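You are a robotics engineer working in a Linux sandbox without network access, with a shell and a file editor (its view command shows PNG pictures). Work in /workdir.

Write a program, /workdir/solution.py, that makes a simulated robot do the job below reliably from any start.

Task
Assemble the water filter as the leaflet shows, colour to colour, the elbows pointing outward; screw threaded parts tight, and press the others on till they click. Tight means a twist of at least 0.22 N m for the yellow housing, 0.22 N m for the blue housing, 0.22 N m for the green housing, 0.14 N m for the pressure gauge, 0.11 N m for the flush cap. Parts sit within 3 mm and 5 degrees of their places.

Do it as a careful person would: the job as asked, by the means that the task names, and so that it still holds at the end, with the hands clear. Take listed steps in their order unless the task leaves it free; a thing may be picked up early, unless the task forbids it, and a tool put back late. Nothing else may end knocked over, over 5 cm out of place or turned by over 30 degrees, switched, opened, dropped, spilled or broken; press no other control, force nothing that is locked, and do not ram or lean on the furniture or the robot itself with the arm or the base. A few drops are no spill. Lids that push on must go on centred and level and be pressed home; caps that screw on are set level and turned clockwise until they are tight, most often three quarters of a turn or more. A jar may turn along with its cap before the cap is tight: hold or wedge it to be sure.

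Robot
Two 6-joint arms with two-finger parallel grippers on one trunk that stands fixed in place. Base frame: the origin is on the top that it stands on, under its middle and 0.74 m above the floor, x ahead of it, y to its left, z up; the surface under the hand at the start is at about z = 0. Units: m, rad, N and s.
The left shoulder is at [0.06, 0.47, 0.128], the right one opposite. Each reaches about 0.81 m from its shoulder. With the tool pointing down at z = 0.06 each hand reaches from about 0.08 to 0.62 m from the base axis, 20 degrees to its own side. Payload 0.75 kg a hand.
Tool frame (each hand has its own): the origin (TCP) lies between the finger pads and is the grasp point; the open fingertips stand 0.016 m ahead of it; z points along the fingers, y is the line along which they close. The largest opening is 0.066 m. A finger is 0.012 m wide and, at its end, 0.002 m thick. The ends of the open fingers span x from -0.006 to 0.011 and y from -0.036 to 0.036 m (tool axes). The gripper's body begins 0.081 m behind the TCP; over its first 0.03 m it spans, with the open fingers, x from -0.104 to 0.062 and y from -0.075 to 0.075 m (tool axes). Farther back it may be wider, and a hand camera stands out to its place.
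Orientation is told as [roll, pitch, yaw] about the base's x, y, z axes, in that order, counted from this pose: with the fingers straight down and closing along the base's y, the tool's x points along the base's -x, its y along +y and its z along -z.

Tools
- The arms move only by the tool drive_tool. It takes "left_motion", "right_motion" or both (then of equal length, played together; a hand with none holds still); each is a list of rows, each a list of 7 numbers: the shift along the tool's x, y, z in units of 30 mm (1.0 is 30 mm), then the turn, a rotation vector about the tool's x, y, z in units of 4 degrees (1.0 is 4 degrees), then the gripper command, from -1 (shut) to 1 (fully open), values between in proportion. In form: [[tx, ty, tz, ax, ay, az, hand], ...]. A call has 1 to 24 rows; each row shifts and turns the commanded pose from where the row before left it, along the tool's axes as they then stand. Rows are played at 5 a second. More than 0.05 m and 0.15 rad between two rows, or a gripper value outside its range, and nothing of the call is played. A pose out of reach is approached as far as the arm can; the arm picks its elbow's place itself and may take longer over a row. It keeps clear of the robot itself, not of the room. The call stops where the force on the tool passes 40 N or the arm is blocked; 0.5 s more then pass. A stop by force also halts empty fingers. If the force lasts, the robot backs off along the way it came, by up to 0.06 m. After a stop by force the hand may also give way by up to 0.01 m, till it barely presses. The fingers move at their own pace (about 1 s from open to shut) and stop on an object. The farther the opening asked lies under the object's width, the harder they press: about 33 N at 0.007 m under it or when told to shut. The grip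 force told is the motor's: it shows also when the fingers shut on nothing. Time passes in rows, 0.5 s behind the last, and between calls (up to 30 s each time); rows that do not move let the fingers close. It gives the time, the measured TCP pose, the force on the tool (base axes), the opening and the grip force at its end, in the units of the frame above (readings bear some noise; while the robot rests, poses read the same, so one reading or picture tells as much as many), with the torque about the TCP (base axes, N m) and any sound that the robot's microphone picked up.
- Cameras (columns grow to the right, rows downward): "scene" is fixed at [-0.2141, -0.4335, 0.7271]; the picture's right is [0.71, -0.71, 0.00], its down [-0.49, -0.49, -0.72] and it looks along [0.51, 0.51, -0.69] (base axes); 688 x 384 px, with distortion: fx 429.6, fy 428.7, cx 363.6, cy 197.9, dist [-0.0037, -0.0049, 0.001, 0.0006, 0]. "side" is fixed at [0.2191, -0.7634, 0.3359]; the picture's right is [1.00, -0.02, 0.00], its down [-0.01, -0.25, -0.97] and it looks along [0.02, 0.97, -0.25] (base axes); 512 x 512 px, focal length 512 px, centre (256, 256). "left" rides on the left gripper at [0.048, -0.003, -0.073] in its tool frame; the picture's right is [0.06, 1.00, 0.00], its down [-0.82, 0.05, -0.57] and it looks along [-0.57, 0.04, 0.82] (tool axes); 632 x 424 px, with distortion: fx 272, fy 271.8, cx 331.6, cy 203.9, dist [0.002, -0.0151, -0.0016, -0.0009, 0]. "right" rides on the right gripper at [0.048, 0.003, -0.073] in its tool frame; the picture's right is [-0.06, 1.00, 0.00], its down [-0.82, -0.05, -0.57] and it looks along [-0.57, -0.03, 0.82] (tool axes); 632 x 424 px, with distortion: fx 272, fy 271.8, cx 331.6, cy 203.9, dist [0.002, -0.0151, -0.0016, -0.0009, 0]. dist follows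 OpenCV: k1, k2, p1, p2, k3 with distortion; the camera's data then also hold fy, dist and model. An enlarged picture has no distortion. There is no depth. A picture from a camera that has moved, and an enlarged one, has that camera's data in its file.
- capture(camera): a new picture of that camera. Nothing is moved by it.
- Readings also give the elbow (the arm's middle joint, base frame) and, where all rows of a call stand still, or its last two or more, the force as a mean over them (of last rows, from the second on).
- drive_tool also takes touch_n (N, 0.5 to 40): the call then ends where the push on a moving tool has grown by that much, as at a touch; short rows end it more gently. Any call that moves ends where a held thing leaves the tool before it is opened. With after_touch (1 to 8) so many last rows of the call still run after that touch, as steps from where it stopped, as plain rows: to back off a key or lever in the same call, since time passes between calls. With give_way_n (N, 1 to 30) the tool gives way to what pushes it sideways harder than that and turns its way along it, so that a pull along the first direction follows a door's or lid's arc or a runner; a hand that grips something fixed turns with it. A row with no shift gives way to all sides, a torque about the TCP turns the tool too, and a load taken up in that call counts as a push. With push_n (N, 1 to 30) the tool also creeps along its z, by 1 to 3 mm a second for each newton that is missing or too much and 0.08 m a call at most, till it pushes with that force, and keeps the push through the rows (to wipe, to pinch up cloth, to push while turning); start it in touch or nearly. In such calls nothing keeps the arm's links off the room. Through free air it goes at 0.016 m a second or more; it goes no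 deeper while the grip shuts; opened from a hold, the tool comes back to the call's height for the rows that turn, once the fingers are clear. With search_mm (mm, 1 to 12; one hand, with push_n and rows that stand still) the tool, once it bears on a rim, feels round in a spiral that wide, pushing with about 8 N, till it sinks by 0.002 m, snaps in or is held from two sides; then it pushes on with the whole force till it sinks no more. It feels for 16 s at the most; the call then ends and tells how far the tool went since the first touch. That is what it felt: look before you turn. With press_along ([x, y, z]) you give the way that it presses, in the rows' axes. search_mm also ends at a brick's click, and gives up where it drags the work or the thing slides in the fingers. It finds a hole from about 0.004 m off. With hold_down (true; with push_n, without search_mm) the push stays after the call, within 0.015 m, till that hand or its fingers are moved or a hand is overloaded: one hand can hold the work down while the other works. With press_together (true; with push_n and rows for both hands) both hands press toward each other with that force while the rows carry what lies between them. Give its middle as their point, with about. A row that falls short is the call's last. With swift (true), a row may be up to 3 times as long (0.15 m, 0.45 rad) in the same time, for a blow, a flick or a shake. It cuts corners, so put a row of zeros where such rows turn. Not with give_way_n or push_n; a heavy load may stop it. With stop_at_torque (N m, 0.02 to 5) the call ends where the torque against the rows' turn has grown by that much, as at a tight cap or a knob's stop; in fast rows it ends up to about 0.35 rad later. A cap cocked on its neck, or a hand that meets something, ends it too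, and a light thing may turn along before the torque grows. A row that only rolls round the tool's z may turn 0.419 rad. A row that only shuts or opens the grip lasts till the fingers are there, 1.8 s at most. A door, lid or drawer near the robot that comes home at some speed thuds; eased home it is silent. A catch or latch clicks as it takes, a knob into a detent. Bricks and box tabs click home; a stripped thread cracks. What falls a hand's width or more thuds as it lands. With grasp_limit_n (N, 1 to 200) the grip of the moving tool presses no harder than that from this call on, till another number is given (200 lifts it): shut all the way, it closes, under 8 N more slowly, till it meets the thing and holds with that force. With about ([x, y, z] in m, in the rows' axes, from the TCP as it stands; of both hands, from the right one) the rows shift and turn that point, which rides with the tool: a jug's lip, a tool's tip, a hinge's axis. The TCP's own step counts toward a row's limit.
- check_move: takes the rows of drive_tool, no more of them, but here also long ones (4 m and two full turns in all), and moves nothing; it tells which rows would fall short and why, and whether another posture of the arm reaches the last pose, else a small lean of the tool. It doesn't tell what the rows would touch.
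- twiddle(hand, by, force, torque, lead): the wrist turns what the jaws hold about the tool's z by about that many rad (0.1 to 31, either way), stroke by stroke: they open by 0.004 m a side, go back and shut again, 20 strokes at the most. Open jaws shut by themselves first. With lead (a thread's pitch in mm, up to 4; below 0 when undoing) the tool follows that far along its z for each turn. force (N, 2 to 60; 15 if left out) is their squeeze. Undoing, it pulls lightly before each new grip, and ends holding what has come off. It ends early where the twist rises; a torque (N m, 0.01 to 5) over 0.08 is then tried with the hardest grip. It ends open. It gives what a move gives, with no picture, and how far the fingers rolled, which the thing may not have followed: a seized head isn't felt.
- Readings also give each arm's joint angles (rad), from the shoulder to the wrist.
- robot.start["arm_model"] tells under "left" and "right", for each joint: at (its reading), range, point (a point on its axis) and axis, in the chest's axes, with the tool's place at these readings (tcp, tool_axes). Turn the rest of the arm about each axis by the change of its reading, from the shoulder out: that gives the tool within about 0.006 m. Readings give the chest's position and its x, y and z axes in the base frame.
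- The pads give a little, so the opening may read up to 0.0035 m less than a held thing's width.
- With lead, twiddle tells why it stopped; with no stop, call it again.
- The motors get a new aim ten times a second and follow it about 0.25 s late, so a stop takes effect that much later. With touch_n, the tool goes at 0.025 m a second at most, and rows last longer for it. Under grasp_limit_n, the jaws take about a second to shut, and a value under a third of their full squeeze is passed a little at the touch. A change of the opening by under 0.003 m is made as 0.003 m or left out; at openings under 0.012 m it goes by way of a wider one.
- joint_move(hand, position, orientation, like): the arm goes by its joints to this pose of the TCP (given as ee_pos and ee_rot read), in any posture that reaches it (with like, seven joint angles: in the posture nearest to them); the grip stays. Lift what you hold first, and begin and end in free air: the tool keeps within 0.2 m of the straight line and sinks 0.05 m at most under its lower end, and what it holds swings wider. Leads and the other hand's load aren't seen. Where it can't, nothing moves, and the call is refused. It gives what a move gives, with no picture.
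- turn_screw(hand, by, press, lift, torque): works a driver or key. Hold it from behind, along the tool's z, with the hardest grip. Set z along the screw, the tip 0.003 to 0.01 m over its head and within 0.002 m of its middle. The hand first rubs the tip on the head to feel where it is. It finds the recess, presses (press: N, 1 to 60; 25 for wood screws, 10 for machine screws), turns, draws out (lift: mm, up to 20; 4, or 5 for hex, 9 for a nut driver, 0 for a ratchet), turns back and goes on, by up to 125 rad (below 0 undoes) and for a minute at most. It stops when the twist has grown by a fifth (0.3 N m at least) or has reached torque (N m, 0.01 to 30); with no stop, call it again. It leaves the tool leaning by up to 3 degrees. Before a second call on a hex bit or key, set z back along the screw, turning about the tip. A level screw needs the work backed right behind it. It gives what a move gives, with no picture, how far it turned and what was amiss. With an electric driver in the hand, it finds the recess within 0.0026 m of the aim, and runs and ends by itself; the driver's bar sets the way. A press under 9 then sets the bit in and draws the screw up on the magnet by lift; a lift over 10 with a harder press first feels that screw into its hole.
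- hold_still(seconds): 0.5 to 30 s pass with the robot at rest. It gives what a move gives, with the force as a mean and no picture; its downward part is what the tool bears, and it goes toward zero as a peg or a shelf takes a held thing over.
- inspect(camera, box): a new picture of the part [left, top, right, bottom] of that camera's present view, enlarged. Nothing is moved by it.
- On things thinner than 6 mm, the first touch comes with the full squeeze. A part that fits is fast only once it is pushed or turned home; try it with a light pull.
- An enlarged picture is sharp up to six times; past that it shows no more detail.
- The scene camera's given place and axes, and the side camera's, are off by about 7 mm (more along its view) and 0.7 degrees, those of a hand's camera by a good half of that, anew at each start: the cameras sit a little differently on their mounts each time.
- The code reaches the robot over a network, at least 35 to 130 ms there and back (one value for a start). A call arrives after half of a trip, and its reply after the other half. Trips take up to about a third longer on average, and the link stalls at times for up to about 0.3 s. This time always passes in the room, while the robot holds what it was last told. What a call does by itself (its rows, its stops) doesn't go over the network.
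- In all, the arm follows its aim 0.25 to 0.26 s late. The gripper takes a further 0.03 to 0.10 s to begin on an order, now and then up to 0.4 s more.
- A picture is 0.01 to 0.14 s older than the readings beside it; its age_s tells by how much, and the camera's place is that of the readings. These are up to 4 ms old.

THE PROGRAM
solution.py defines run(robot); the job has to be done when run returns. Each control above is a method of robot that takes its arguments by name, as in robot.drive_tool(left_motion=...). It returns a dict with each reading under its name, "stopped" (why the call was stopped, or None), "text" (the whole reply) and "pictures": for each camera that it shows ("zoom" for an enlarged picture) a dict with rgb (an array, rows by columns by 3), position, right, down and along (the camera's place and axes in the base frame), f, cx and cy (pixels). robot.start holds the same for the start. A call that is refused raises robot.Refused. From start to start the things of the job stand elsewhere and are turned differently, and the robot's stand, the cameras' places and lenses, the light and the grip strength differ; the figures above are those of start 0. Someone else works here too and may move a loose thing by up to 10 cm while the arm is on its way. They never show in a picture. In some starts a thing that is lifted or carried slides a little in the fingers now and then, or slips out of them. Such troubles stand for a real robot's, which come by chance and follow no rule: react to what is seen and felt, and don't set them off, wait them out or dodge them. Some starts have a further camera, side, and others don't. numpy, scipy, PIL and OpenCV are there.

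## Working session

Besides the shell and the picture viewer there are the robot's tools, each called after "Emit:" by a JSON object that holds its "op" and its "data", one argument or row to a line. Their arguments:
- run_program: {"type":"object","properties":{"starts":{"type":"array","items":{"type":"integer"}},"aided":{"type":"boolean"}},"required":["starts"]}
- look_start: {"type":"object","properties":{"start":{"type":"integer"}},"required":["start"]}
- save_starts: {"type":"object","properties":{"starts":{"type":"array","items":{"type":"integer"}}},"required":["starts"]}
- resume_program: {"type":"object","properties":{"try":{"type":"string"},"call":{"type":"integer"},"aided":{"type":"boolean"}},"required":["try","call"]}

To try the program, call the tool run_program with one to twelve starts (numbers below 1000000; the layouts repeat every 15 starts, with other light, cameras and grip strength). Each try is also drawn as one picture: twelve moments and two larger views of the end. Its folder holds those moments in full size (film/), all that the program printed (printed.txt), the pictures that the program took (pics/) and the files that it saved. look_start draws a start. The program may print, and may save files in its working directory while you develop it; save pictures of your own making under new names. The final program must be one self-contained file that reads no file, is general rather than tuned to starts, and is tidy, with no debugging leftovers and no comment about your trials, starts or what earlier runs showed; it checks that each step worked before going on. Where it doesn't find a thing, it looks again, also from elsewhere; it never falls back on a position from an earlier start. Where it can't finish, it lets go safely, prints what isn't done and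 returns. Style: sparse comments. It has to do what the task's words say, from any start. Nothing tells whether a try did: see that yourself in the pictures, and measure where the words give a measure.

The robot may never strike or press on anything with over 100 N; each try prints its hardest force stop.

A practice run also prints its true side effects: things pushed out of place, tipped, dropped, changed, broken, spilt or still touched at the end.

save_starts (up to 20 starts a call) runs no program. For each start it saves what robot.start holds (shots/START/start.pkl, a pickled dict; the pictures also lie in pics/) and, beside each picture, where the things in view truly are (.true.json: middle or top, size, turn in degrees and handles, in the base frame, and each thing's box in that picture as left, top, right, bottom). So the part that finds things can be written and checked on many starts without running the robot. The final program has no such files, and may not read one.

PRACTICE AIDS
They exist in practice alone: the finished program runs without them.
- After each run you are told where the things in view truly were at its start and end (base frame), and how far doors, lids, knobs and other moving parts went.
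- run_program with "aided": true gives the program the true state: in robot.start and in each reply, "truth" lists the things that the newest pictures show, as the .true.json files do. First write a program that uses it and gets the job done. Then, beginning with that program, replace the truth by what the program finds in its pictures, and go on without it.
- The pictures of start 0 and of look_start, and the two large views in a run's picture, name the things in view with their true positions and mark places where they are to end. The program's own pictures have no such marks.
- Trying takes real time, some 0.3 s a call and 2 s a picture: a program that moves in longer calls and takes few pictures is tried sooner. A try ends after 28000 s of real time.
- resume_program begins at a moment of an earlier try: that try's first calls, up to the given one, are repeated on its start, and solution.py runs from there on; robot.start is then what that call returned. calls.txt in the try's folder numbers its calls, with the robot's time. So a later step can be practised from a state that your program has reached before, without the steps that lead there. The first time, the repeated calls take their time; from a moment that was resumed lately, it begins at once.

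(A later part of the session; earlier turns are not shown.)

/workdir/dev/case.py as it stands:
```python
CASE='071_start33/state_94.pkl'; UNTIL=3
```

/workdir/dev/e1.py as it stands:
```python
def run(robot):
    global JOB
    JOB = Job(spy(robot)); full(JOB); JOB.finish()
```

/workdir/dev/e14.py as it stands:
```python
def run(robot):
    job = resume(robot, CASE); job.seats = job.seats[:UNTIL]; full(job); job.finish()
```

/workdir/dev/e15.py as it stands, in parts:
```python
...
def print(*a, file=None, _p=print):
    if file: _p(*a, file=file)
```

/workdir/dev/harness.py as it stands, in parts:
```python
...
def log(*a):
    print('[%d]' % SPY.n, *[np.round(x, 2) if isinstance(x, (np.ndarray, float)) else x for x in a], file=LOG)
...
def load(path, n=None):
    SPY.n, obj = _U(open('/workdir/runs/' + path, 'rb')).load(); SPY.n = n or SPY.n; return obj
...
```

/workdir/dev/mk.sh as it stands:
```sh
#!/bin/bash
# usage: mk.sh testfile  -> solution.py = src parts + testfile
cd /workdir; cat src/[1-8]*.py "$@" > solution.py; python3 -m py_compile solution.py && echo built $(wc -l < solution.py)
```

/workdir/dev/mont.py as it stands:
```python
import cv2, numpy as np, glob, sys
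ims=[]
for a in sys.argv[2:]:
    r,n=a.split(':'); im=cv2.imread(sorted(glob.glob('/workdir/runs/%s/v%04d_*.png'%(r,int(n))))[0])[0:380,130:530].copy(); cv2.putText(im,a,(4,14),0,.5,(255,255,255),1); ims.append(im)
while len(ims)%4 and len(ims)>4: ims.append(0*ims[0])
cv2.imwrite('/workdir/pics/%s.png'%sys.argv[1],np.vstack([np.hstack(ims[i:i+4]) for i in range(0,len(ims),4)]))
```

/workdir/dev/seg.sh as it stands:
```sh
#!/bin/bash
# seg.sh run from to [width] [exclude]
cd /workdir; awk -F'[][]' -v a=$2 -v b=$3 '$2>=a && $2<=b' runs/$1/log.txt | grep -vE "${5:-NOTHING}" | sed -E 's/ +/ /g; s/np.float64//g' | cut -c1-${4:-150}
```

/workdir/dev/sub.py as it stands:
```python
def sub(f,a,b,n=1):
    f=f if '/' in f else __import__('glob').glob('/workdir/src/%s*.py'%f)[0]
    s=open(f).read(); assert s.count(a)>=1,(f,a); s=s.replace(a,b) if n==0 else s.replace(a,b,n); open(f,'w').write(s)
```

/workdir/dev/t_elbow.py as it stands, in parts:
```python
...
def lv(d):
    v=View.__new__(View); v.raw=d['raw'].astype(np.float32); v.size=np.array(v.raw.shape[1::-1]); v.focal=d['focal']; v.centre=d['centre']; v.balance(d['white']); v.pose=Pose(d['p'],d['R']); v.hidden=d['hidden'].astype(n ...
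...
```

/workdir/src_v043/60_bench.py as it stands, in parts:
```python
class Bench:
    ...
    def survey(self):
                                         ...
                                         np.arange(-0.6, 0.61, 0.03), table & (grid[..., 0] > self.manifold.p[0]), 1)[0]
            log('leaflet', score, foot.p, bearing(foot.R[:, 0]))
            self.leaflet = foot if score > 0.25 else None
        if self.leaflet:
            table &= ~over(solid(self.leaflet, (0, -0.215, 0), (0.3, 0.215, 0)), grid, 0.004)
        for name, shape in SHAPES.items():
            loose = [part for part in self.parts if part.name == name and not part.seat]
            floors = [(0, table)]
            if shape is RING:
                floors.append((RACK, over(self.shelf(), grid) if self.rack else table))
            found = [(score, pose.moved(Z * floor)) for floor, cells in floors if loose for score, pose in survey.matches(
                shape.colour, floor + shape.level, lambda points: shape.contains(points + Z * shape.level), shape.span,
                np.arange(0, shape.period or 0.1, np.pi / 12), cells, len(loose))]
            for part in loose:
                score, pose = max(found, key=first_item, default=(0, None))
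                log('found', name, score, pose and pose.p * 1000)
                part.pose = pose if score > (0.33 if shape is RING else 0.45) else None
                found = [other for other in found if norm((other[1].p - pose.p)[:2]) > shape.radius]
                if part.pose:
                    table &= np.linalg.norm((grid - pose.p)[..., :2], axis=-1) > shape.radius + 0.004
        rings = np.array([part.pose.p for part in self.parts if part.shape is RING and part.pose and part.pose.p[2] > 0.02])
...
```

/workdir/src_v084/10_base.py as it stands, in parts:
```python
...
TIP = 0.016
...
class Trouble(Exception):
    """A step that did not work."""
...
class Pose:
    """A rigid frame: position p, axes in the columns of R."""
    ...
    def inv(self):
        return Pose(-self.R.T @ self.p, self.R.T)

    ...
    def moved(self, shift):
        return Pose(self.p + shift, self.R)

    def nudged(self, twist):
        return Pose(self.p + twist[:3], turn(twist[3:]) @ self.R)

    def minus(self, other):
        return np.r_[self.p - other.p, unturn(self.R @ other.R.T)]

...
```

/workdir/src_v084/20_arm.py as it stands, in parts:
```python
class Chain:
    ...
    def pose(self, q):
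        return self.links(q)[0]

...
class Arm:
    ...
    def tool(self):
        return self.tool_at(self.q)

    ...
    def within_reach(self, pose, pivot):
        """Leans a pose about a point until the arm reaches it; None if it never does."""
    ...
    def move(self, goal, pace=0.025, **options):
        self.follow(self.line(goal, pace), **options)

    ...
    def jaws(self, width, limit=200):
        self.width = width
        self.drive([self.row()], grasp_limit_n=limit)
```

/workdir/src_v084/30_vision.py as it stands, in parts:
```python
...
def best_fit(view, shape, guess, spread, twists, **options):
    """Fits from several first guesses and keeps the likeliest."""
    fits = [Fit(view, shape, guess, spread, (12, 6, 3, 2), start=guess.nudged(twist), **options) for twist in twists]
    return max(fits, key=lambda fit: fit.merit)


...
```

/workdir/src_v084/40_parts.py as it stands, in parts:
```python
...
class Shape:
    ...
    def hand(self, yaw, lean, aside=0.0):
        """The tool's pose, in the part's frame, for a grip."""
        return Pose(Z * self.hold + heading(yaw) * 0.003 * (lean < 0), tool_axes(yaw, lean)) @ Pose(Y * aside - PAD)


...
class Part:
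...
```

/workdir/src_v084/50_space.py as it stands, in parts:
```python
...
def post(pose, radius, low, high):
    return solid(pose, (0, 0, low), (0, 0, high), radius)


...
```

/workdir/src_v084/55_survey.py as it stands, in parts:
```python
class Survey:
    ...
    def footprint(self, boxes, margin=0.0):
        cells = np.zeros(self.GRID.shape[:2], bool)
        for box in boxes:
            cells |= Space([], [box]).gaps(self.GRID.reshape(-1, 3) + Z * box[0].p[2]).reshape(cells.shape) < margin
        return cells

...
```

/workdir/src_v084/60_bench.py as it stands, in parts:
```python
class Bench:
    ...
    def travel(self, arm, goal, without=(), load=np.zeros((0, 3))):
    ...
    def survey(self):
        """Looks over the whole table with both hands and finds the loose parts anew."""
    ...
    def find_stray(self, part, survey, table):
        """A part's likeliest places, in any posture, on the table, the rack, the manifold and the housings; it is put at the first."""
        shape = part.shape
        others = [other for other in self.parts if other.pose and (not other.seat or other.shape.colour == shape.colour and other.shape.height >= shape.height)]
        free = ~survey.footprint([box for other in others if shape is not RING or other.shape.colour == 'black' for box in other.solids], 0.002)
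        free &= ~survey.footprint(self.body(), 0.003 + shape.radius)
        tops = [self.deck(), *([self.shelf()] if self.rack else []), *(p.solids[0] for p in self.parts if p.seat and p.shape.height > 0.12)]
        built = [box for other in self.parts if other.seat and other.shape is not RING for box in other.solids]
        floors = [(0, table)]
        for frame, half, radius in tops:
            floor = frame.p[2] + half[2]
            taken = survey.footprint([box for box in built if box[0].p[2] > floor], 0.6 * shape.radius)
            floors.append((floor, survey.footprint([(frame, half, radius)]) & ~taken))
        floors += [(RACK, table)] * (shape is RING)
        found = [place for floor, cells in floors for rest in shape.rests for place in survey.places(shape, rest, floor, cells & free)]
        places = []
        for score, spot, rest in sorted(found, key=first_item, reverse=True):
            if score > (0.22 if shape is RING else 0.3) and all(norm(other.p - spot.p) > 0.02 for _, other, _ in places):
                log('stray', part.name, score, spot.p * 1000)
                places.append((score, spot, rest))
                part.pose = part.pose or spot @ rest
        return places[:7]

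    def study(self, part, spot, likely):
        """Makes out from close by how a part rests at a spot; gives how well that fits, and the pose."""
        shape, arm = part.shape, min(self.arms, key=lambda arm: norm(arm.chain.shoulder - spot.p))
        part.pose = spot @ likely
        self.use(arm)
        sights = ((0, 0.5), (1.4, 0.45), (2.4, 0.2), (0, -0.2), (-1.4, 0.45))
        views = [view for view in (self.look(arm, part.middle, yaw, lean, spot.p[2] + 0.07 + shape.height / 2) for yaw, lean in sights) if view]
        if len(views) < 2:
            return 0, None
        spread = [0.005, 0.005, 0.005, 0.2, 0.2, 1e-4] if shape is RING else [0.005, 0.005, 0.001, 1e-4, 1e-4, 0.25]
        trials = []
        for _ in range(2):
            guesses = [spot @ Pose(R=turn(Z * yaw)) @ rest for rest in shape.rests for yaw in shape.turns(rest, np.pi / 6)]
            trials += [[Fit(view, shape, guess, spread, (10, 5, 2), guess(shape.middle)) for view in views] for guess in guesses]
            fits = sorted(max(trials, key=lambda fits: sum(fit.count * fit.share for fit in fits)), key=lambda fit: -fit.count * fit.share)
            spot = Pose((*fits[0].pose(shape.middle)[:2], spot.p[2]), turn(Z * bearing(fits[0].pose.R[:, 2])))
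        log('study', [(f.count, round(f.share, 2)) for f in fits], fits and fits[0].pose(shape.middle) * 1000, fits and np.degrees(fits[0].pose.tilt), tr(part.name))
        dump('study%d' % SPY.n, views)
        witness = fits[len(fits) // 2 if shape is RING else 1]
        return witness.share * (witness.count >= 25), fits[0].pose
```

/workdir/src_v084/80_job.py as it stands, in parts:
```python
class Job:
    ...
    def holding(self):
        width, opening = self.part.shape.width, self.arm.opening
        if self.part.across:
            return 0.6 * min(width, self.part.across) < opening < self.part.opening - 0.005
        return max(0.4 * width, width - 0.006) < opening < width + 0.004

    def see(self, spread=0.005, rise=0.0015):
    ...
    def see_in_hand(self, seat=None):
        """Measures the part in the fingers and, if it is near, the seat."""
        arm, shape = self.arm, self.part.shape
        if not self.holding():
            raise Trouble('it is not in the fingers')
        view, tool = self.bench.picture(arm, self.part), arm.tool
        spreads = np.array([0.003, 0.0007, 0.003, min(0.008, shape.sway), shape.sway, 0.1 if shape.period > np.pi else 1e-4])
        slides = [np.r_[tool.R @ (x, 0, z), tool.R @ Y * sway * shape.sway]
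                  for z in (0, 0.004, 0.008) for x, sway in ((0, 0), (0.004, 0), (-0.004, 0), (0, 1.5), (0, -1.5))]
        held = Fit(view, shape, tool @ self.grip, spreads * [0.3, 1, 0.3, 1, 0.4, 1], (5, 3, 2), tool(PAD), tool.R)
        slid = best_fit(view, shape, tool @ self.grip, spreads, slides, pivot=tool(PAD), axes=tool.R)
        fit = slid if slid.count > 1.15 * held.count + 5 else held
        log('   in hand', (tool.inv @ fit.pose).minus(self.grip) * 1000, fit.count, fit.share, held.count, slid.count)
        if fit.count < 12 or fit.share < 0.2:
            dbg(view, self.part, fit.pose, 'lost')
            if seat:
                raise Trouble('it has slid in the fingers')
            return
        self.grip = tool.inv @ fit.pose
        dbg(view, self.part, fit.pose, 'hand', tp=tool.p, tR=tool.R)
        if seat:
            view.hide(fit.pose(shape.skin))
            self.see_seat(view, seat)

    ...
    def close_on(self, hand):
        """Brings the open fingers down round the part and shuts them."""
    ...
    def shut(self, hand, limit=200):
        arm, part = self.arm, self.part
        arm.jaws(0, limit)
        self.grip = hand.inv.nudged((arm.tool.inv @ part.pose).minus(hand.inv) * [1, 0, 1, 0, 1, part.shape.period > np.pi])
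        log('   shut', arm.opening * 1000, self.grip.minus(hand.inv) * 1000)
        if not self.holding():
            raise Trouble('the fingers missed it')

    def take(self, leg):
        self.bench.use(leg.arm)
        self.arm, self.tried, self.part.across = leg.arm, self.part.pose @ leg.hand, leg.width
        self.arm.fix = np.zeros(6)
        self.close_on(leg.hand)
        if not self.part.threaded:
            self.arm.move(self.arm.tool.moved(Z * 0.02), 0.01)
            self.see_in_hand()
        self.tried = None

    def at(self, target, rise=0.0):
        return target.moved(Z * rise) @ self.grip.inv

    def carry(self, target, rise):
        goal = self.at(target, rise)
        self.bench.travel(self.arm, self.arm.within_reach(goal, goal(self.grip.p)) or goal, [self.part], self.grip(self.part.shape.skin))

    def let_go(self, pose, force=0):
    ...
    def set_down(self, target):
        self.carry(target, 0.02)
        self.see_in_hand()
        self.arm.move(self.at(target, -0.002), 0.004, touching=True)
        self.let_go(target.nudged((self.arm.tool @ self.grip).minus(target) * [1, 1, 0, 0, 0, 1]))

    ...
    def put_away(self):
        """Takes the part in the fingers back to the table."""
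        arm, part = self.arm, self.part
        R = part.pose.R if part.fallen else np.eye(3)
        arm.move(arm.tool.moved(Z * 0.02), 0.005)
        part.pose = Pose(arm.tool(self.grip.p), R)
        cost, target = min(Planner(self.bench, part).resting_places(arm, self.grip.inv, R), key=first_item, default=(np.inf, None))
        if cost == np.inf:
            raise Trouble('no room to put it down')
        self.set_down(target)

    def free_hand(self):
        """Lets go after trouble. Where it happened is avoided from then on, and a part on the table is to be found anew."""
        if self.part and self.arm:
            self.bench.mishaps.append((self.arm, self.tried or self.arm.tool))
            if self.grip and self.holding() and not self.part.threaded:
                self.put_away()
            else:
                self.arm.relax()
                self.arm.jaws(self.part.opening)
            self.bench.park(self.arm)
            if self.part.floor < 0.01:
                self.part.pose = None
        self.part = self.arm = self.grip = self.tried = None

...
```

```bash
cd /workdir && dev/seg.sh 084_start85 166 186 170; echo; dev/seg.sh 084_start87 862 874 250; echo; dev/seg.sh 084_start82 618 630 170; python3 dev/mont.py s85 084_start85:168 084_start85:170 084_start85:172 084_start85:181 079_start49:230 079_start47:159 081_start65:222 081_start65:228
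```

```text
[166] see [ 0.09 0.38 0.34 -0. -0.01 -0. ] 166 0.53
[166] at grip [-0.07 0.56 1.62]
[167] shut 29.6 [-0.4 0. -2.95 -0. -5.38 -0. ]
[169] in hand [ -0.89 0.17 0.03 4.79 -11.49 0. ] 163 0.55 163 165
[170] MOVED blue cartridge [0.31, 0.036, 0.104] 5 by 386.8 hand 41.77
[171] drive_tool stopped in row 1 (left hand): the force on the tool passed its limit at 40 N (the readings are from after the stop); the commanded pose is now the measur
[173] TROUBLE blue cartridge the hand was stopped [([0.309, 0.037, 0.104], -162.0, 4)]
[174] MOVED blue cartridge [0.308, 0.041, 0.117] 5 by 13.64 hand 37.74
[181] in hand [ -1.4 0.04 -0.38 2.86 -13.12 0. ] 10 0.03 10 14
[184] MOVED blue cartridge [0.139, 0.137, 0.016] 90 by 22.02 hand 39.82

[862] direct 0.92 [((0.91), 'right', 0.3), ((1.68), 'right', 0.45), ((2.39), 'right', 0.15), ((2.4), 'right', 0.45)]
[862] plan 0.92 2.0 right 0.3 0.0 [245.49 -83.7 37.03] 0.0
[867] see [-1.51 2.35 -2.49 -0. -0. 7.77] 115 0.64
[868] lower [-1.66 0.6 -0.66] [ 7.43 2.77 -1.32 -11.55 -0.17 12.74]
[869] see [ 0.56 0.21 0.06 -0. 0. 2.32] 110 0.62
[869] at grip [-1.1 0.8 -0.6]
[870] drive_tool stopped in row 1 (right hand): the force on the tool passed its limit at 40 N (the readings are from after the stop); the commanded pose is now the measured one stopped in row 1 (right hand): the force on the tool passed its limit at
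[872] TROUBLE teal elbow the hand was stopped [([0.113, -0.061, 0.019], -89.0, 2)]

[618] in hand [-0.1 -0.11 0.06 0.69 -0.17 0. ] 46 0.82 46 46
[622] in hand [-0.05 -0.03 0.09 0.73 0.3 -0. ] 46 0.81 46 48
[622] fix [-0.87 0. 0.34 1.84 2.78 -2.47] 87 1.0
[624] in hand [-0.01 0. 0.01 -0.2 0.04 0. ] 48 0.86 48 48
[624] fix [ 0.06 -0.45 0.41 -0.28 1.37 -0.38] 76 1.0
[625] lower [-1.08 -0.99 -1.06] [ 1. 5.67 -7.34 3.63 3.53 -4.38]
[626] lower [ 0.04 0.19 -1.51] [ 0.78 2.14 1.77 -2.34 -1.72 2.17]
[627] touch [ 0.64 -0.94 11.02] [ 0.1 -0.5 2.7] []
[628] probe [ 0.79 -0.25 10.35] [-0.01 -1.52 15.92] []
[629] MOVED vent cap [0.308, -0.05, 0.165] 0 by 4.12 hand 117.34
[629] MOVED green housing [0.308, -0.05, 0.103] 0 by 4.12 hand 80.86
[629] MOVED seal ring [0.308, -0.05, 0.038] 0 by 5.1 hand 84.94
[629] MOVED green cartridge [0.307, -0.05, 0.086] 1 by 5.1 hand 75.84
[630] in hand [ 0.04 -0.05 0.16 0.69 0.59 -0. ] 47 0.84 47 48
[630] fix [ 3.44 -0.44 0.63 -2.35 -0.75 2.53] 21 0.29Traceback (most recent call last):
  File "/workdir/dev/mont.py", line 4, in <module>
    r,n=a.split(':'); im=cv2.imread(sorted(glob.glob('/workdir/runs/%s/v%04d_*.png'%(r,int(n))))[0])[0:380,130:530].copy(); cv2.putText(im,a,(4,14),0,.5,(255,255,255),1); ims.append(im)
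                                    ~~~~~~~~~~~~~~~~~~~~~~~~~~~~~~~~~~~~~~~~~~~~~~~~~~~~~~~~~~~~^^^
IndexError: list index out of range
```

View /workdir/pics/s85.png

```text
The path /workdir/pics/s85.png does not exist. Please provide a valid path.
```

```bash
cd /workdir && python3 dev/mont.py s85 084_start85:169 084_start85:181 079_start49:230 079_start47:159 079_start47:170 081_start65:222 081_start65:228 083_start73:795
```

```text
(no output)
```

View /workdir/pics/s85.png

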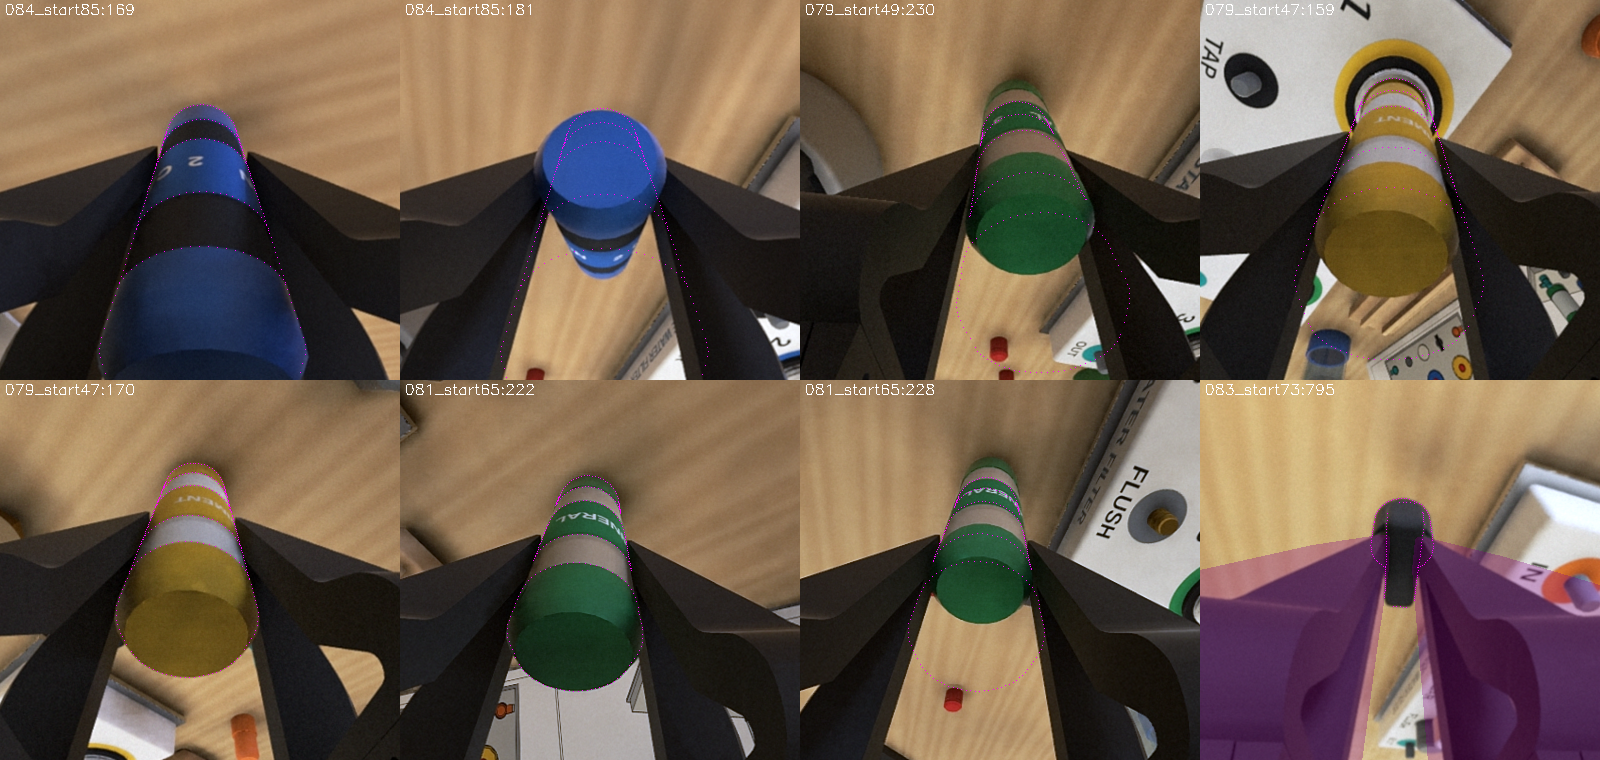

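```bash
cd /workdir/dev && python3 - <<'E'
from sub import sub
sub('80', "return max(0.4 * width, width - 0.006) < opening < width + 0.004\n", '''return 0.8 * width - 0.002 < opening < width + 0.004

    @property
    def grip_depth(self):
        """How far the part can slide down between the pads before it falls."""
        return TIP - self.grip(self.part.shape.skin)[:, 2].min()

    @property
    def leeway(self):
        return max(0, self.grip_depth - 0.027)
''')
sub('80', """        slides = [np.r_[tool.R @ (x, 0, z), tool.R @ Y * sway * shape.sway]
                  for z in (0, 0.004, 0.008) for x, sway in ((0, 0), (0.004, 0), (-0.004, 0), (0, 1.5), (0, -1.5))]
""", """        slides = [np.r_[tool.R @ X * x - Z * down, tool.R @ Y * sway * shape.sway] for down in np.arange(0, max(0.009, self.grip_depth), 0.004)
                  for x, sway in ((0, 0), (0.004, 0), (-0.004, 0), (0, 1.5), (0, -1.5))]
""")
sub('80', """        slid = best_fit(view, shape, tool @ self.grip, spreads, slides""", """        spreads[2] = max(0.003, self.grip_depth / 4)
        slid = best_fit(view, shape, tool @ self.grip, spreads, slides""")
sub('80', """        self.grip = hand.inv.nudged((arm.tool.inv @ part.pose).minus(hand.inv) * [1, 0, 1, 0, 1, part.shape.period > np.pi])
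        log('   shut', arm.opening * 1000, self.grip.minus(hand.inv) * 1000)
        if not self.holding():
            raise Trouble('the fingers missed it')
""", """        if not self.holding():
            raise Trouble('the fingers missed it')
        self.grip = hand.inv.nudged((arm.tool.inv @ part.pose).minus(hand.inv) * [1, 0, 1, 0, 1, part.shape.period > np.pi])
        log('   shut', arm.opening * 1000, self.grip.minus(hand.inv) * 1000)

    def lift(self):
        high = self.arm.tool.moved(Z * (0.02 + self.leeway))
        self.arm.move(self.arm.within_reach(high, high(self.grip.p)) or high, 0.01)
""")
sub('80', """    def take(self, leg):
""", '''    def take(self, leg):
        """Picks the part up; if it slides far as it is lifted, it is put back and gripped anew."""
''')
sub('80', """        self.close_on(leg.hand)
        if not self.part.threaded:
            self.arm.move(self.arm.tool.moved(Z * 0.02), 0.01)
            self.see_in_hand()
        self.tried = None
""", """        self.close_on(leg.hand)
        for attempt in range(0 if self.part.threaded else 3):
            if attempt:
                self.set_down(self.part.pose)
                self.close_on(leg.hand)
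            depth = self.grip_depth
            self.lift()
            self.see_in_hand()
            if depth - self.grip_depth < 0.008:
                break
        self.tried = None
""")
sub('80', """        goal = self.at(target, rise)
        self.bench.travel(self.arm, self.arm.within_reach(goal, goal(self.grip.p)) or goal, [self.part], self.grip(self.part.shape.skin))
""", """        goal, load = self.at(target, rise + self.leeway), self.grip(self.part.shape.skin)
        self.bench.travel(self.arm, self.arm.within_reach(goal, goal(self.grip.p)) or goal, [self.part], np.r_[load, load + Z * self.leeway])
""")
sub('80', """        arm.move(arm.tool.moved(Z * 0.02), 0.005)
        part.pose = Pose(arm""", """        self.lift()
        self.see_in_hand()
        part.pose = Pose(arm""")
sub('80', """            if self.grip and self.holding() and not self.part.threaded:
                self.put_away()
""", """            carrying = self.grip and not self.part.threaded
            if carrying:
                self.arm.jaws(0)
            if carrying and self.arm.opening > 0.002:
                self.put_away()
""")
sub('60', """        floors += [(RACK, table)] * (shape is RING)
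""", """        if shape is RING:
            floors.append((RACK, table))
        elif shape.height > 0.05:
            floors.append((DECK + 0.012, survey.footprint([post(self.manifold @ Pose((*place, 0)), 0.012, 0, 0) for place in NECKS.values()])))
""")
sub('60', "[0.005, 0.005, 0.001, 1e-4, 1e-4, 0.25]", "[0.005, 0.005, 0.004 if part.on_manifold else 0.001, 1e-4, 1e-4, 0.25]")
E
cd ..; dev/mk.sh dev/harness.py dev/exp.py dev/e1.py; cat > /tmp/t.py <<'E'
import sys,time; sys.path.insert(0,'/workdir/dev')
from t_elbow import *
class S: n=0; truth=None
solution.SPY=S; solution.log=lambda *a: print(*[np.round(x,2) if isinstance(x,(np.ndarray,float)) else x for x in a]); solution.dbg=lambda *a,**k:None
def case(run,prev,n,tag='lost'):
    d=pickle.load(open('/workdir/runs/%s/v%04d_%s.pkl'%(run,n,tag),'rb')); view=lv(d); view.raw=d['raw']; view.hidden=d['hidden']
    d0=pickle.load(open('/workdir/runs/%s/v%04d_hand.pkl'%(prev[0] or run,prev[1]),'rb')); t0=Pose(d0['tp'],d0['tR']); mount=t0.inv@Pose(d0['p'],d0['R'])
    j=Job.__new__(Job); j.part=Part(d['part']); j.holding=lambda:True
    class A: tool=view.pose@mount.inv
    class B: picture=staticmethod(lambda *a:view)
    j.arm,j.bench=A,B; j.grip=t0.inv@Pose(d0['pp'],d0['pR']); t=time.time(); j.see_in_hand(); print(run,n,round(time.time()-t,1),'s')
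def last(run,n): return (None,max(int(f[-13:-9]) for f in glob.glob('/workdir/runs/%s/v*_hand.pkl'%run) if int(f[-13:-9])<n))
for run,n in (('079_start47',159),('079_start49',230),('081_start65',228),('084_start80',417)): case(run,last(run,n),n)
case('084_start85',(None,169),169,'hand')
E
cd dev; python3 /tmp/t.py
```

```text
built 2022
   in hand [ 0.26  0.25 17.49 -7.45 -4.3  -0.  ] 103 0.33 22 103
079_start47 159 4.0 s
   in hand [ 4.39  0.05 23.   -4.4  14.95  0.  ] 136 0.51 48 136
079_start49 230 3.4 s
   in hand [ 4.06 -0.24 24.33  1.67 49.51 -0.01] 153 0.56 51 153
081_start65 228 2.4 s
   in hand [-0.92 -1.92 25.77  1.59 -0.27  0.  ] 91 0.69 11 91
084_start80 417 1.0 s
   in hand [-0.   -0.01  0.01  0.21  0.05 -0.  ] 162 0.55 162 165
084_start85 169 4.0 s
```

```bash
cd /workdir/dev && python3 - <<'E'
from sub import sub
sub('80', "(0, 1.5), (0, -1.5))]", "(0, 1.5), (0, -1.5))[:5 if down < 0.009 else 1]]")
sub('80', """        if not self.holding():
            raise Trouble('it is not in the fingers')""", """        if arm.empty or seat and not self.holding():
            raise Trouble('it is not in the fingers')""")
sub('80', "if depth - self.grip_depth < 0.008:", "if self.holding() and depth - self.grip_depth < 0.008:")
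sub('80', "if carrying and self.arm.opening > 0.002:", "if carrying and not self.arm.empty:")
sub('20', """    @property
    def force(self):""", """    @property
    def empty(self):
        return self.opening < 0.002

    @property
    def force(self):""")
E
cd ..; dev/mk.sh dev/harness.py dev/exp.py dev/e1.py; cd dev; sed -i 's/class A: tool=/class A: empty=False; tool=/' /tmp/t.py; python3 /tmp/t.py; grep -n "\.force" ../src/*.py | grep -v "log(" ; grep -h "shut" ../runs/084*/log.txt | awk '{print int($3)}' | sort -n | uniq -c | tr '\n' ';'
```

```text
built 2026
   in hand [ 2.12 -0.21 17.36 -2.23 15.44  0.  ] 89 0.29 22 89
079_start47 159 1.4 s
   in hand [ 4.38  0.06 22.99 -4.35 14.78  0.  ] 133 0.5 48 133
079_start49 230 1.2 s
   in hand [ 4.06 -0.24 24.33  1.67 49.51 -0.01] 153 0.56 51 153
081_start65 228 1.0 s
   in hand [-0.92 -1.93 25.76  1.64 -0.29  0.  ] 91 0.69 11 91
084_start80 417 0.6 s
   in hand [-0.   -0.01  0.01  0.21  0.05 -0.  ] 162 0.55 162 165
084_start85 169 1.4 s
     30 4;      6 5;     10 10;      2 11;      1 15;     31 16;      3 17;     16 19;      1 20;     32 22;     13 24;      1 25;     47 29;      4 30;     11 38;     63 52;      1 53;
```

```bash
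cd /workdir/dev && python3 - <<'E'
from sub import sub
sub('20', """    @property
    def force(self):
        return np.array(self.reply.get(self.side + '_mean force', self.reply[self.side + '_ft_force']))

""", "")
open('exp.py','a').write("\nArm.force = property(lambda s: np.array(s.reply.get(s.side + '_mean force', s.reply[s.side + '_ft_force'])))\n")
E
cd ..; ls runs/084_start80/state*; echo "CASE='084_start80/$(ls runs/084_start80 | grep -E 'state_4[0-9][0-9]' | head -1)'; UNTIL=7" > dev/case.py; cat dev/case.py; dev/mk.sh dev/harness.py dev/exp.py dev/case.py dev/e14.py
```

```text
runs/084_start80/state_109.pkl
runs/084_start80/state_130.pkl
runs/084_start80/state_152.pkl
runs/084_start80/state_176.pkl
runs/084_start80/state_200.pkl
runs/084_start80/state_257.pkl
runs/084_start80/state_338.pkl
runs/084_start80/state_472.pkl
runs/084_start80/state_522.pkl
runs/084_start80/state_574.pkl
runs/084_start80/state_624.pkl
runs/084_start80/state_88.pkl
CASE='084_start80/state_472.pkl'; UNTIL=7
built 2024
```

Emit:
{"op": "resume_program", "data": {
  "try": "084_start80",
  "call": 472,
  "aided": true
}}

```text
start 80: the program ran to its end; ended at 1039 s after 253 calls; force stops 0; side effects: none; picture: runs/085_start80/film.png
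truly, at the start (base frame, m): seal ring middle [0.415, 0.117, 0.029], turned -88.0 degrees; seal ring middle [0.417, 0.029, 0.029], turned -88.0 degrees; seal ring middle [0.42, -0.059, 0.029], turned -88.0 degrees; yellow cartridge middle [0.425, 0.337, 0.05], turned -86.0 degrees; yellow housing middle [0.499, -0.182, 0.063], turned -95.0 degrees; vent cap middle [0.139, -0.113, 0.009], turned -117.0 degrees; blue cartridge middle [0.31, 0.397, 0.05], turned -74.0 degrees; blue housing middle [0.41, -0.219, 0.063], turned -107.0 degrees; vent cap middle [0.324, -0.239, 0.009], turned -59.0 degrees; green cartridge middle [0.421, 0.244, 0.05], turned -66.0 degrees; green housing middle [0.313, -0.175, 0.063], turned -112.0 degrees; vent cap middle [0.181, -0.253, 0.009], turned -55.0 degrees; orange elbow middle [0.316, 0.299, 0.019], turned -176.0 degrees; teal elbow middle [0.199, 0.328, 0.019], turned 18.0 degrees; tap grip middle [0.344, 0.241, 0.015], turned 7.0 degrees; pressure gauge middle [0.158, 0.221, 0.016], turned -63.0 degrees
truly, at the end (base frame, m): seal ring middle [0.313, 0.132, 0.038], turned -156.0 degrees; seal ring middle [0.313, 0.04, 0.038], turned -155.0 degrees; seal ring middle [0.311, -0.051, 0.038], turned -19.0 degrees; yellow cartridge middle [0.311, 0.133, 0.086], turned -130.0 degrees; yellow housing middle [0.311, 0.139, 0.11], turned 140.0 degrees; vent cap middle [0.139, -0.113, 0.009], turned -117.0 degrees; blue cartridge middle [0.312, 0.04, 0.086], turned -117.0 degrees; blue housing middle [0.41, -0.219, 0.063], turned -107.0 degrees; vent cap middle [0.324, -0.239, 0.009], turned -59.0 degrees; green cartridge middle [0.312, -0.052, 0.086], turned -126.0 degrees; green housing middle [0.313, -0.175, 0.063], turned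 -112.0 degrees; vent cap middle [0.181, -0.253, 0.009], turned -55.0 degrees; orange elbow middle [0.316, 0.299, 0.019], turned -176.0 degrees; teal elbow middle [0.199, 0.328, 0.019], turned 18.0 degrees; tap grip middle [0.344, 0.241, 0.015], turned 7.0 degrees; pressure gauge middle [0.158, 0.221, 0.016], turned -63.0 degrees
yellow housing: it was not found
yellow housing: it was not found
yellow housing: it was not found
yellow housing: it was not found
yellow housing: it was not found
yellow housing: it was not found
Not done: yellow housing
```

```bash
cd /workdir && dev/seg.sh 085_start80 0 2000 170 "lower|found [^y]|saved|direct|tighten" | head -50
```

```text
[472] STEP yellow housing
[521] manifold [-0.44 -0.04 0.03 0. 0. 0.78] 7 [-3.27 -1.12 -0.78 0. 0. 0. ]
[521] STEP yellow housing
[574] manifold [-0.44 -0. -0. 0. 0. 0.36] 9 [-3.27 -1.12 -0.78 0. 0. 0. ]
[574] STEP yellow housing
[625] manifold [-0.36 0.11 -0. 0. 0. -0.51] 13 [-3.27 0.88 -0.78 0. 0. 0. ]
[625] STEP yellow housing
[672] manifold [-0.45 -0.05 0. 0. 0. 0.13] 9 [-3.27 0.88 -0.78 0. 0. 0. ]
[672] STEP yellow housing
[724] manifold [-0.4 0.11 0.01 0. 0. 0.22] 7 [-3.27 -1.12 -0.78 0. 0. 0. ]
[724] STEP yellow housing
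[724] DONE 6 MB 221
```

```bash
cd /workdir; ls; wc -l src/*.py; cat dev/mk.sh; cat dev/final.py
```

```text
__pycache__
dev
log.txt
pics
runs
shots
solution.py
src
src_v043
src_v050
src_v059
src_v066
src_v071
src_v079
src_v081
src_v084
start0
   100 src/10_base.py
   243 src/20_arm.py
   266 src/30_vision.py
   227 src/40_parts.py
    80 src/50_space.py
    63 src/55_survey.py
   266 src/60_bench.py
   203 src/70_plan.py
   459 src/80_job.py
     8 src/90_run.py
  1915 total
#!/bin/bash
# usage: mk.sh testfile  -> solution.py = src parts + testfile
cd /workdir; cat src/[1-8]*.py "$@" > solution.py; python3 -m py_compile solution.py && echo built $(wc -l < solution.py)
import glob, re
text = ''.join(open(f).read() for f in sorted(glob.glob('/workdir/src/*.py')))
drop = re.compile(r'^\s*(if (fit|base): )?(log|dbg|dump|save)\(')
text = ''.join(l for l in text.splitlines(True) if not drop.match(l))
assert not re.search(r'\b(log|dbg|dump|save|tr)\(|SPY', text)
compile(text, 'solution.py', 'exec')
open('/workdir/solution.py', 'w').write(text); print('final', text.count('\n'), 'lines; longest', max(map(len, text.splitlines())))
```

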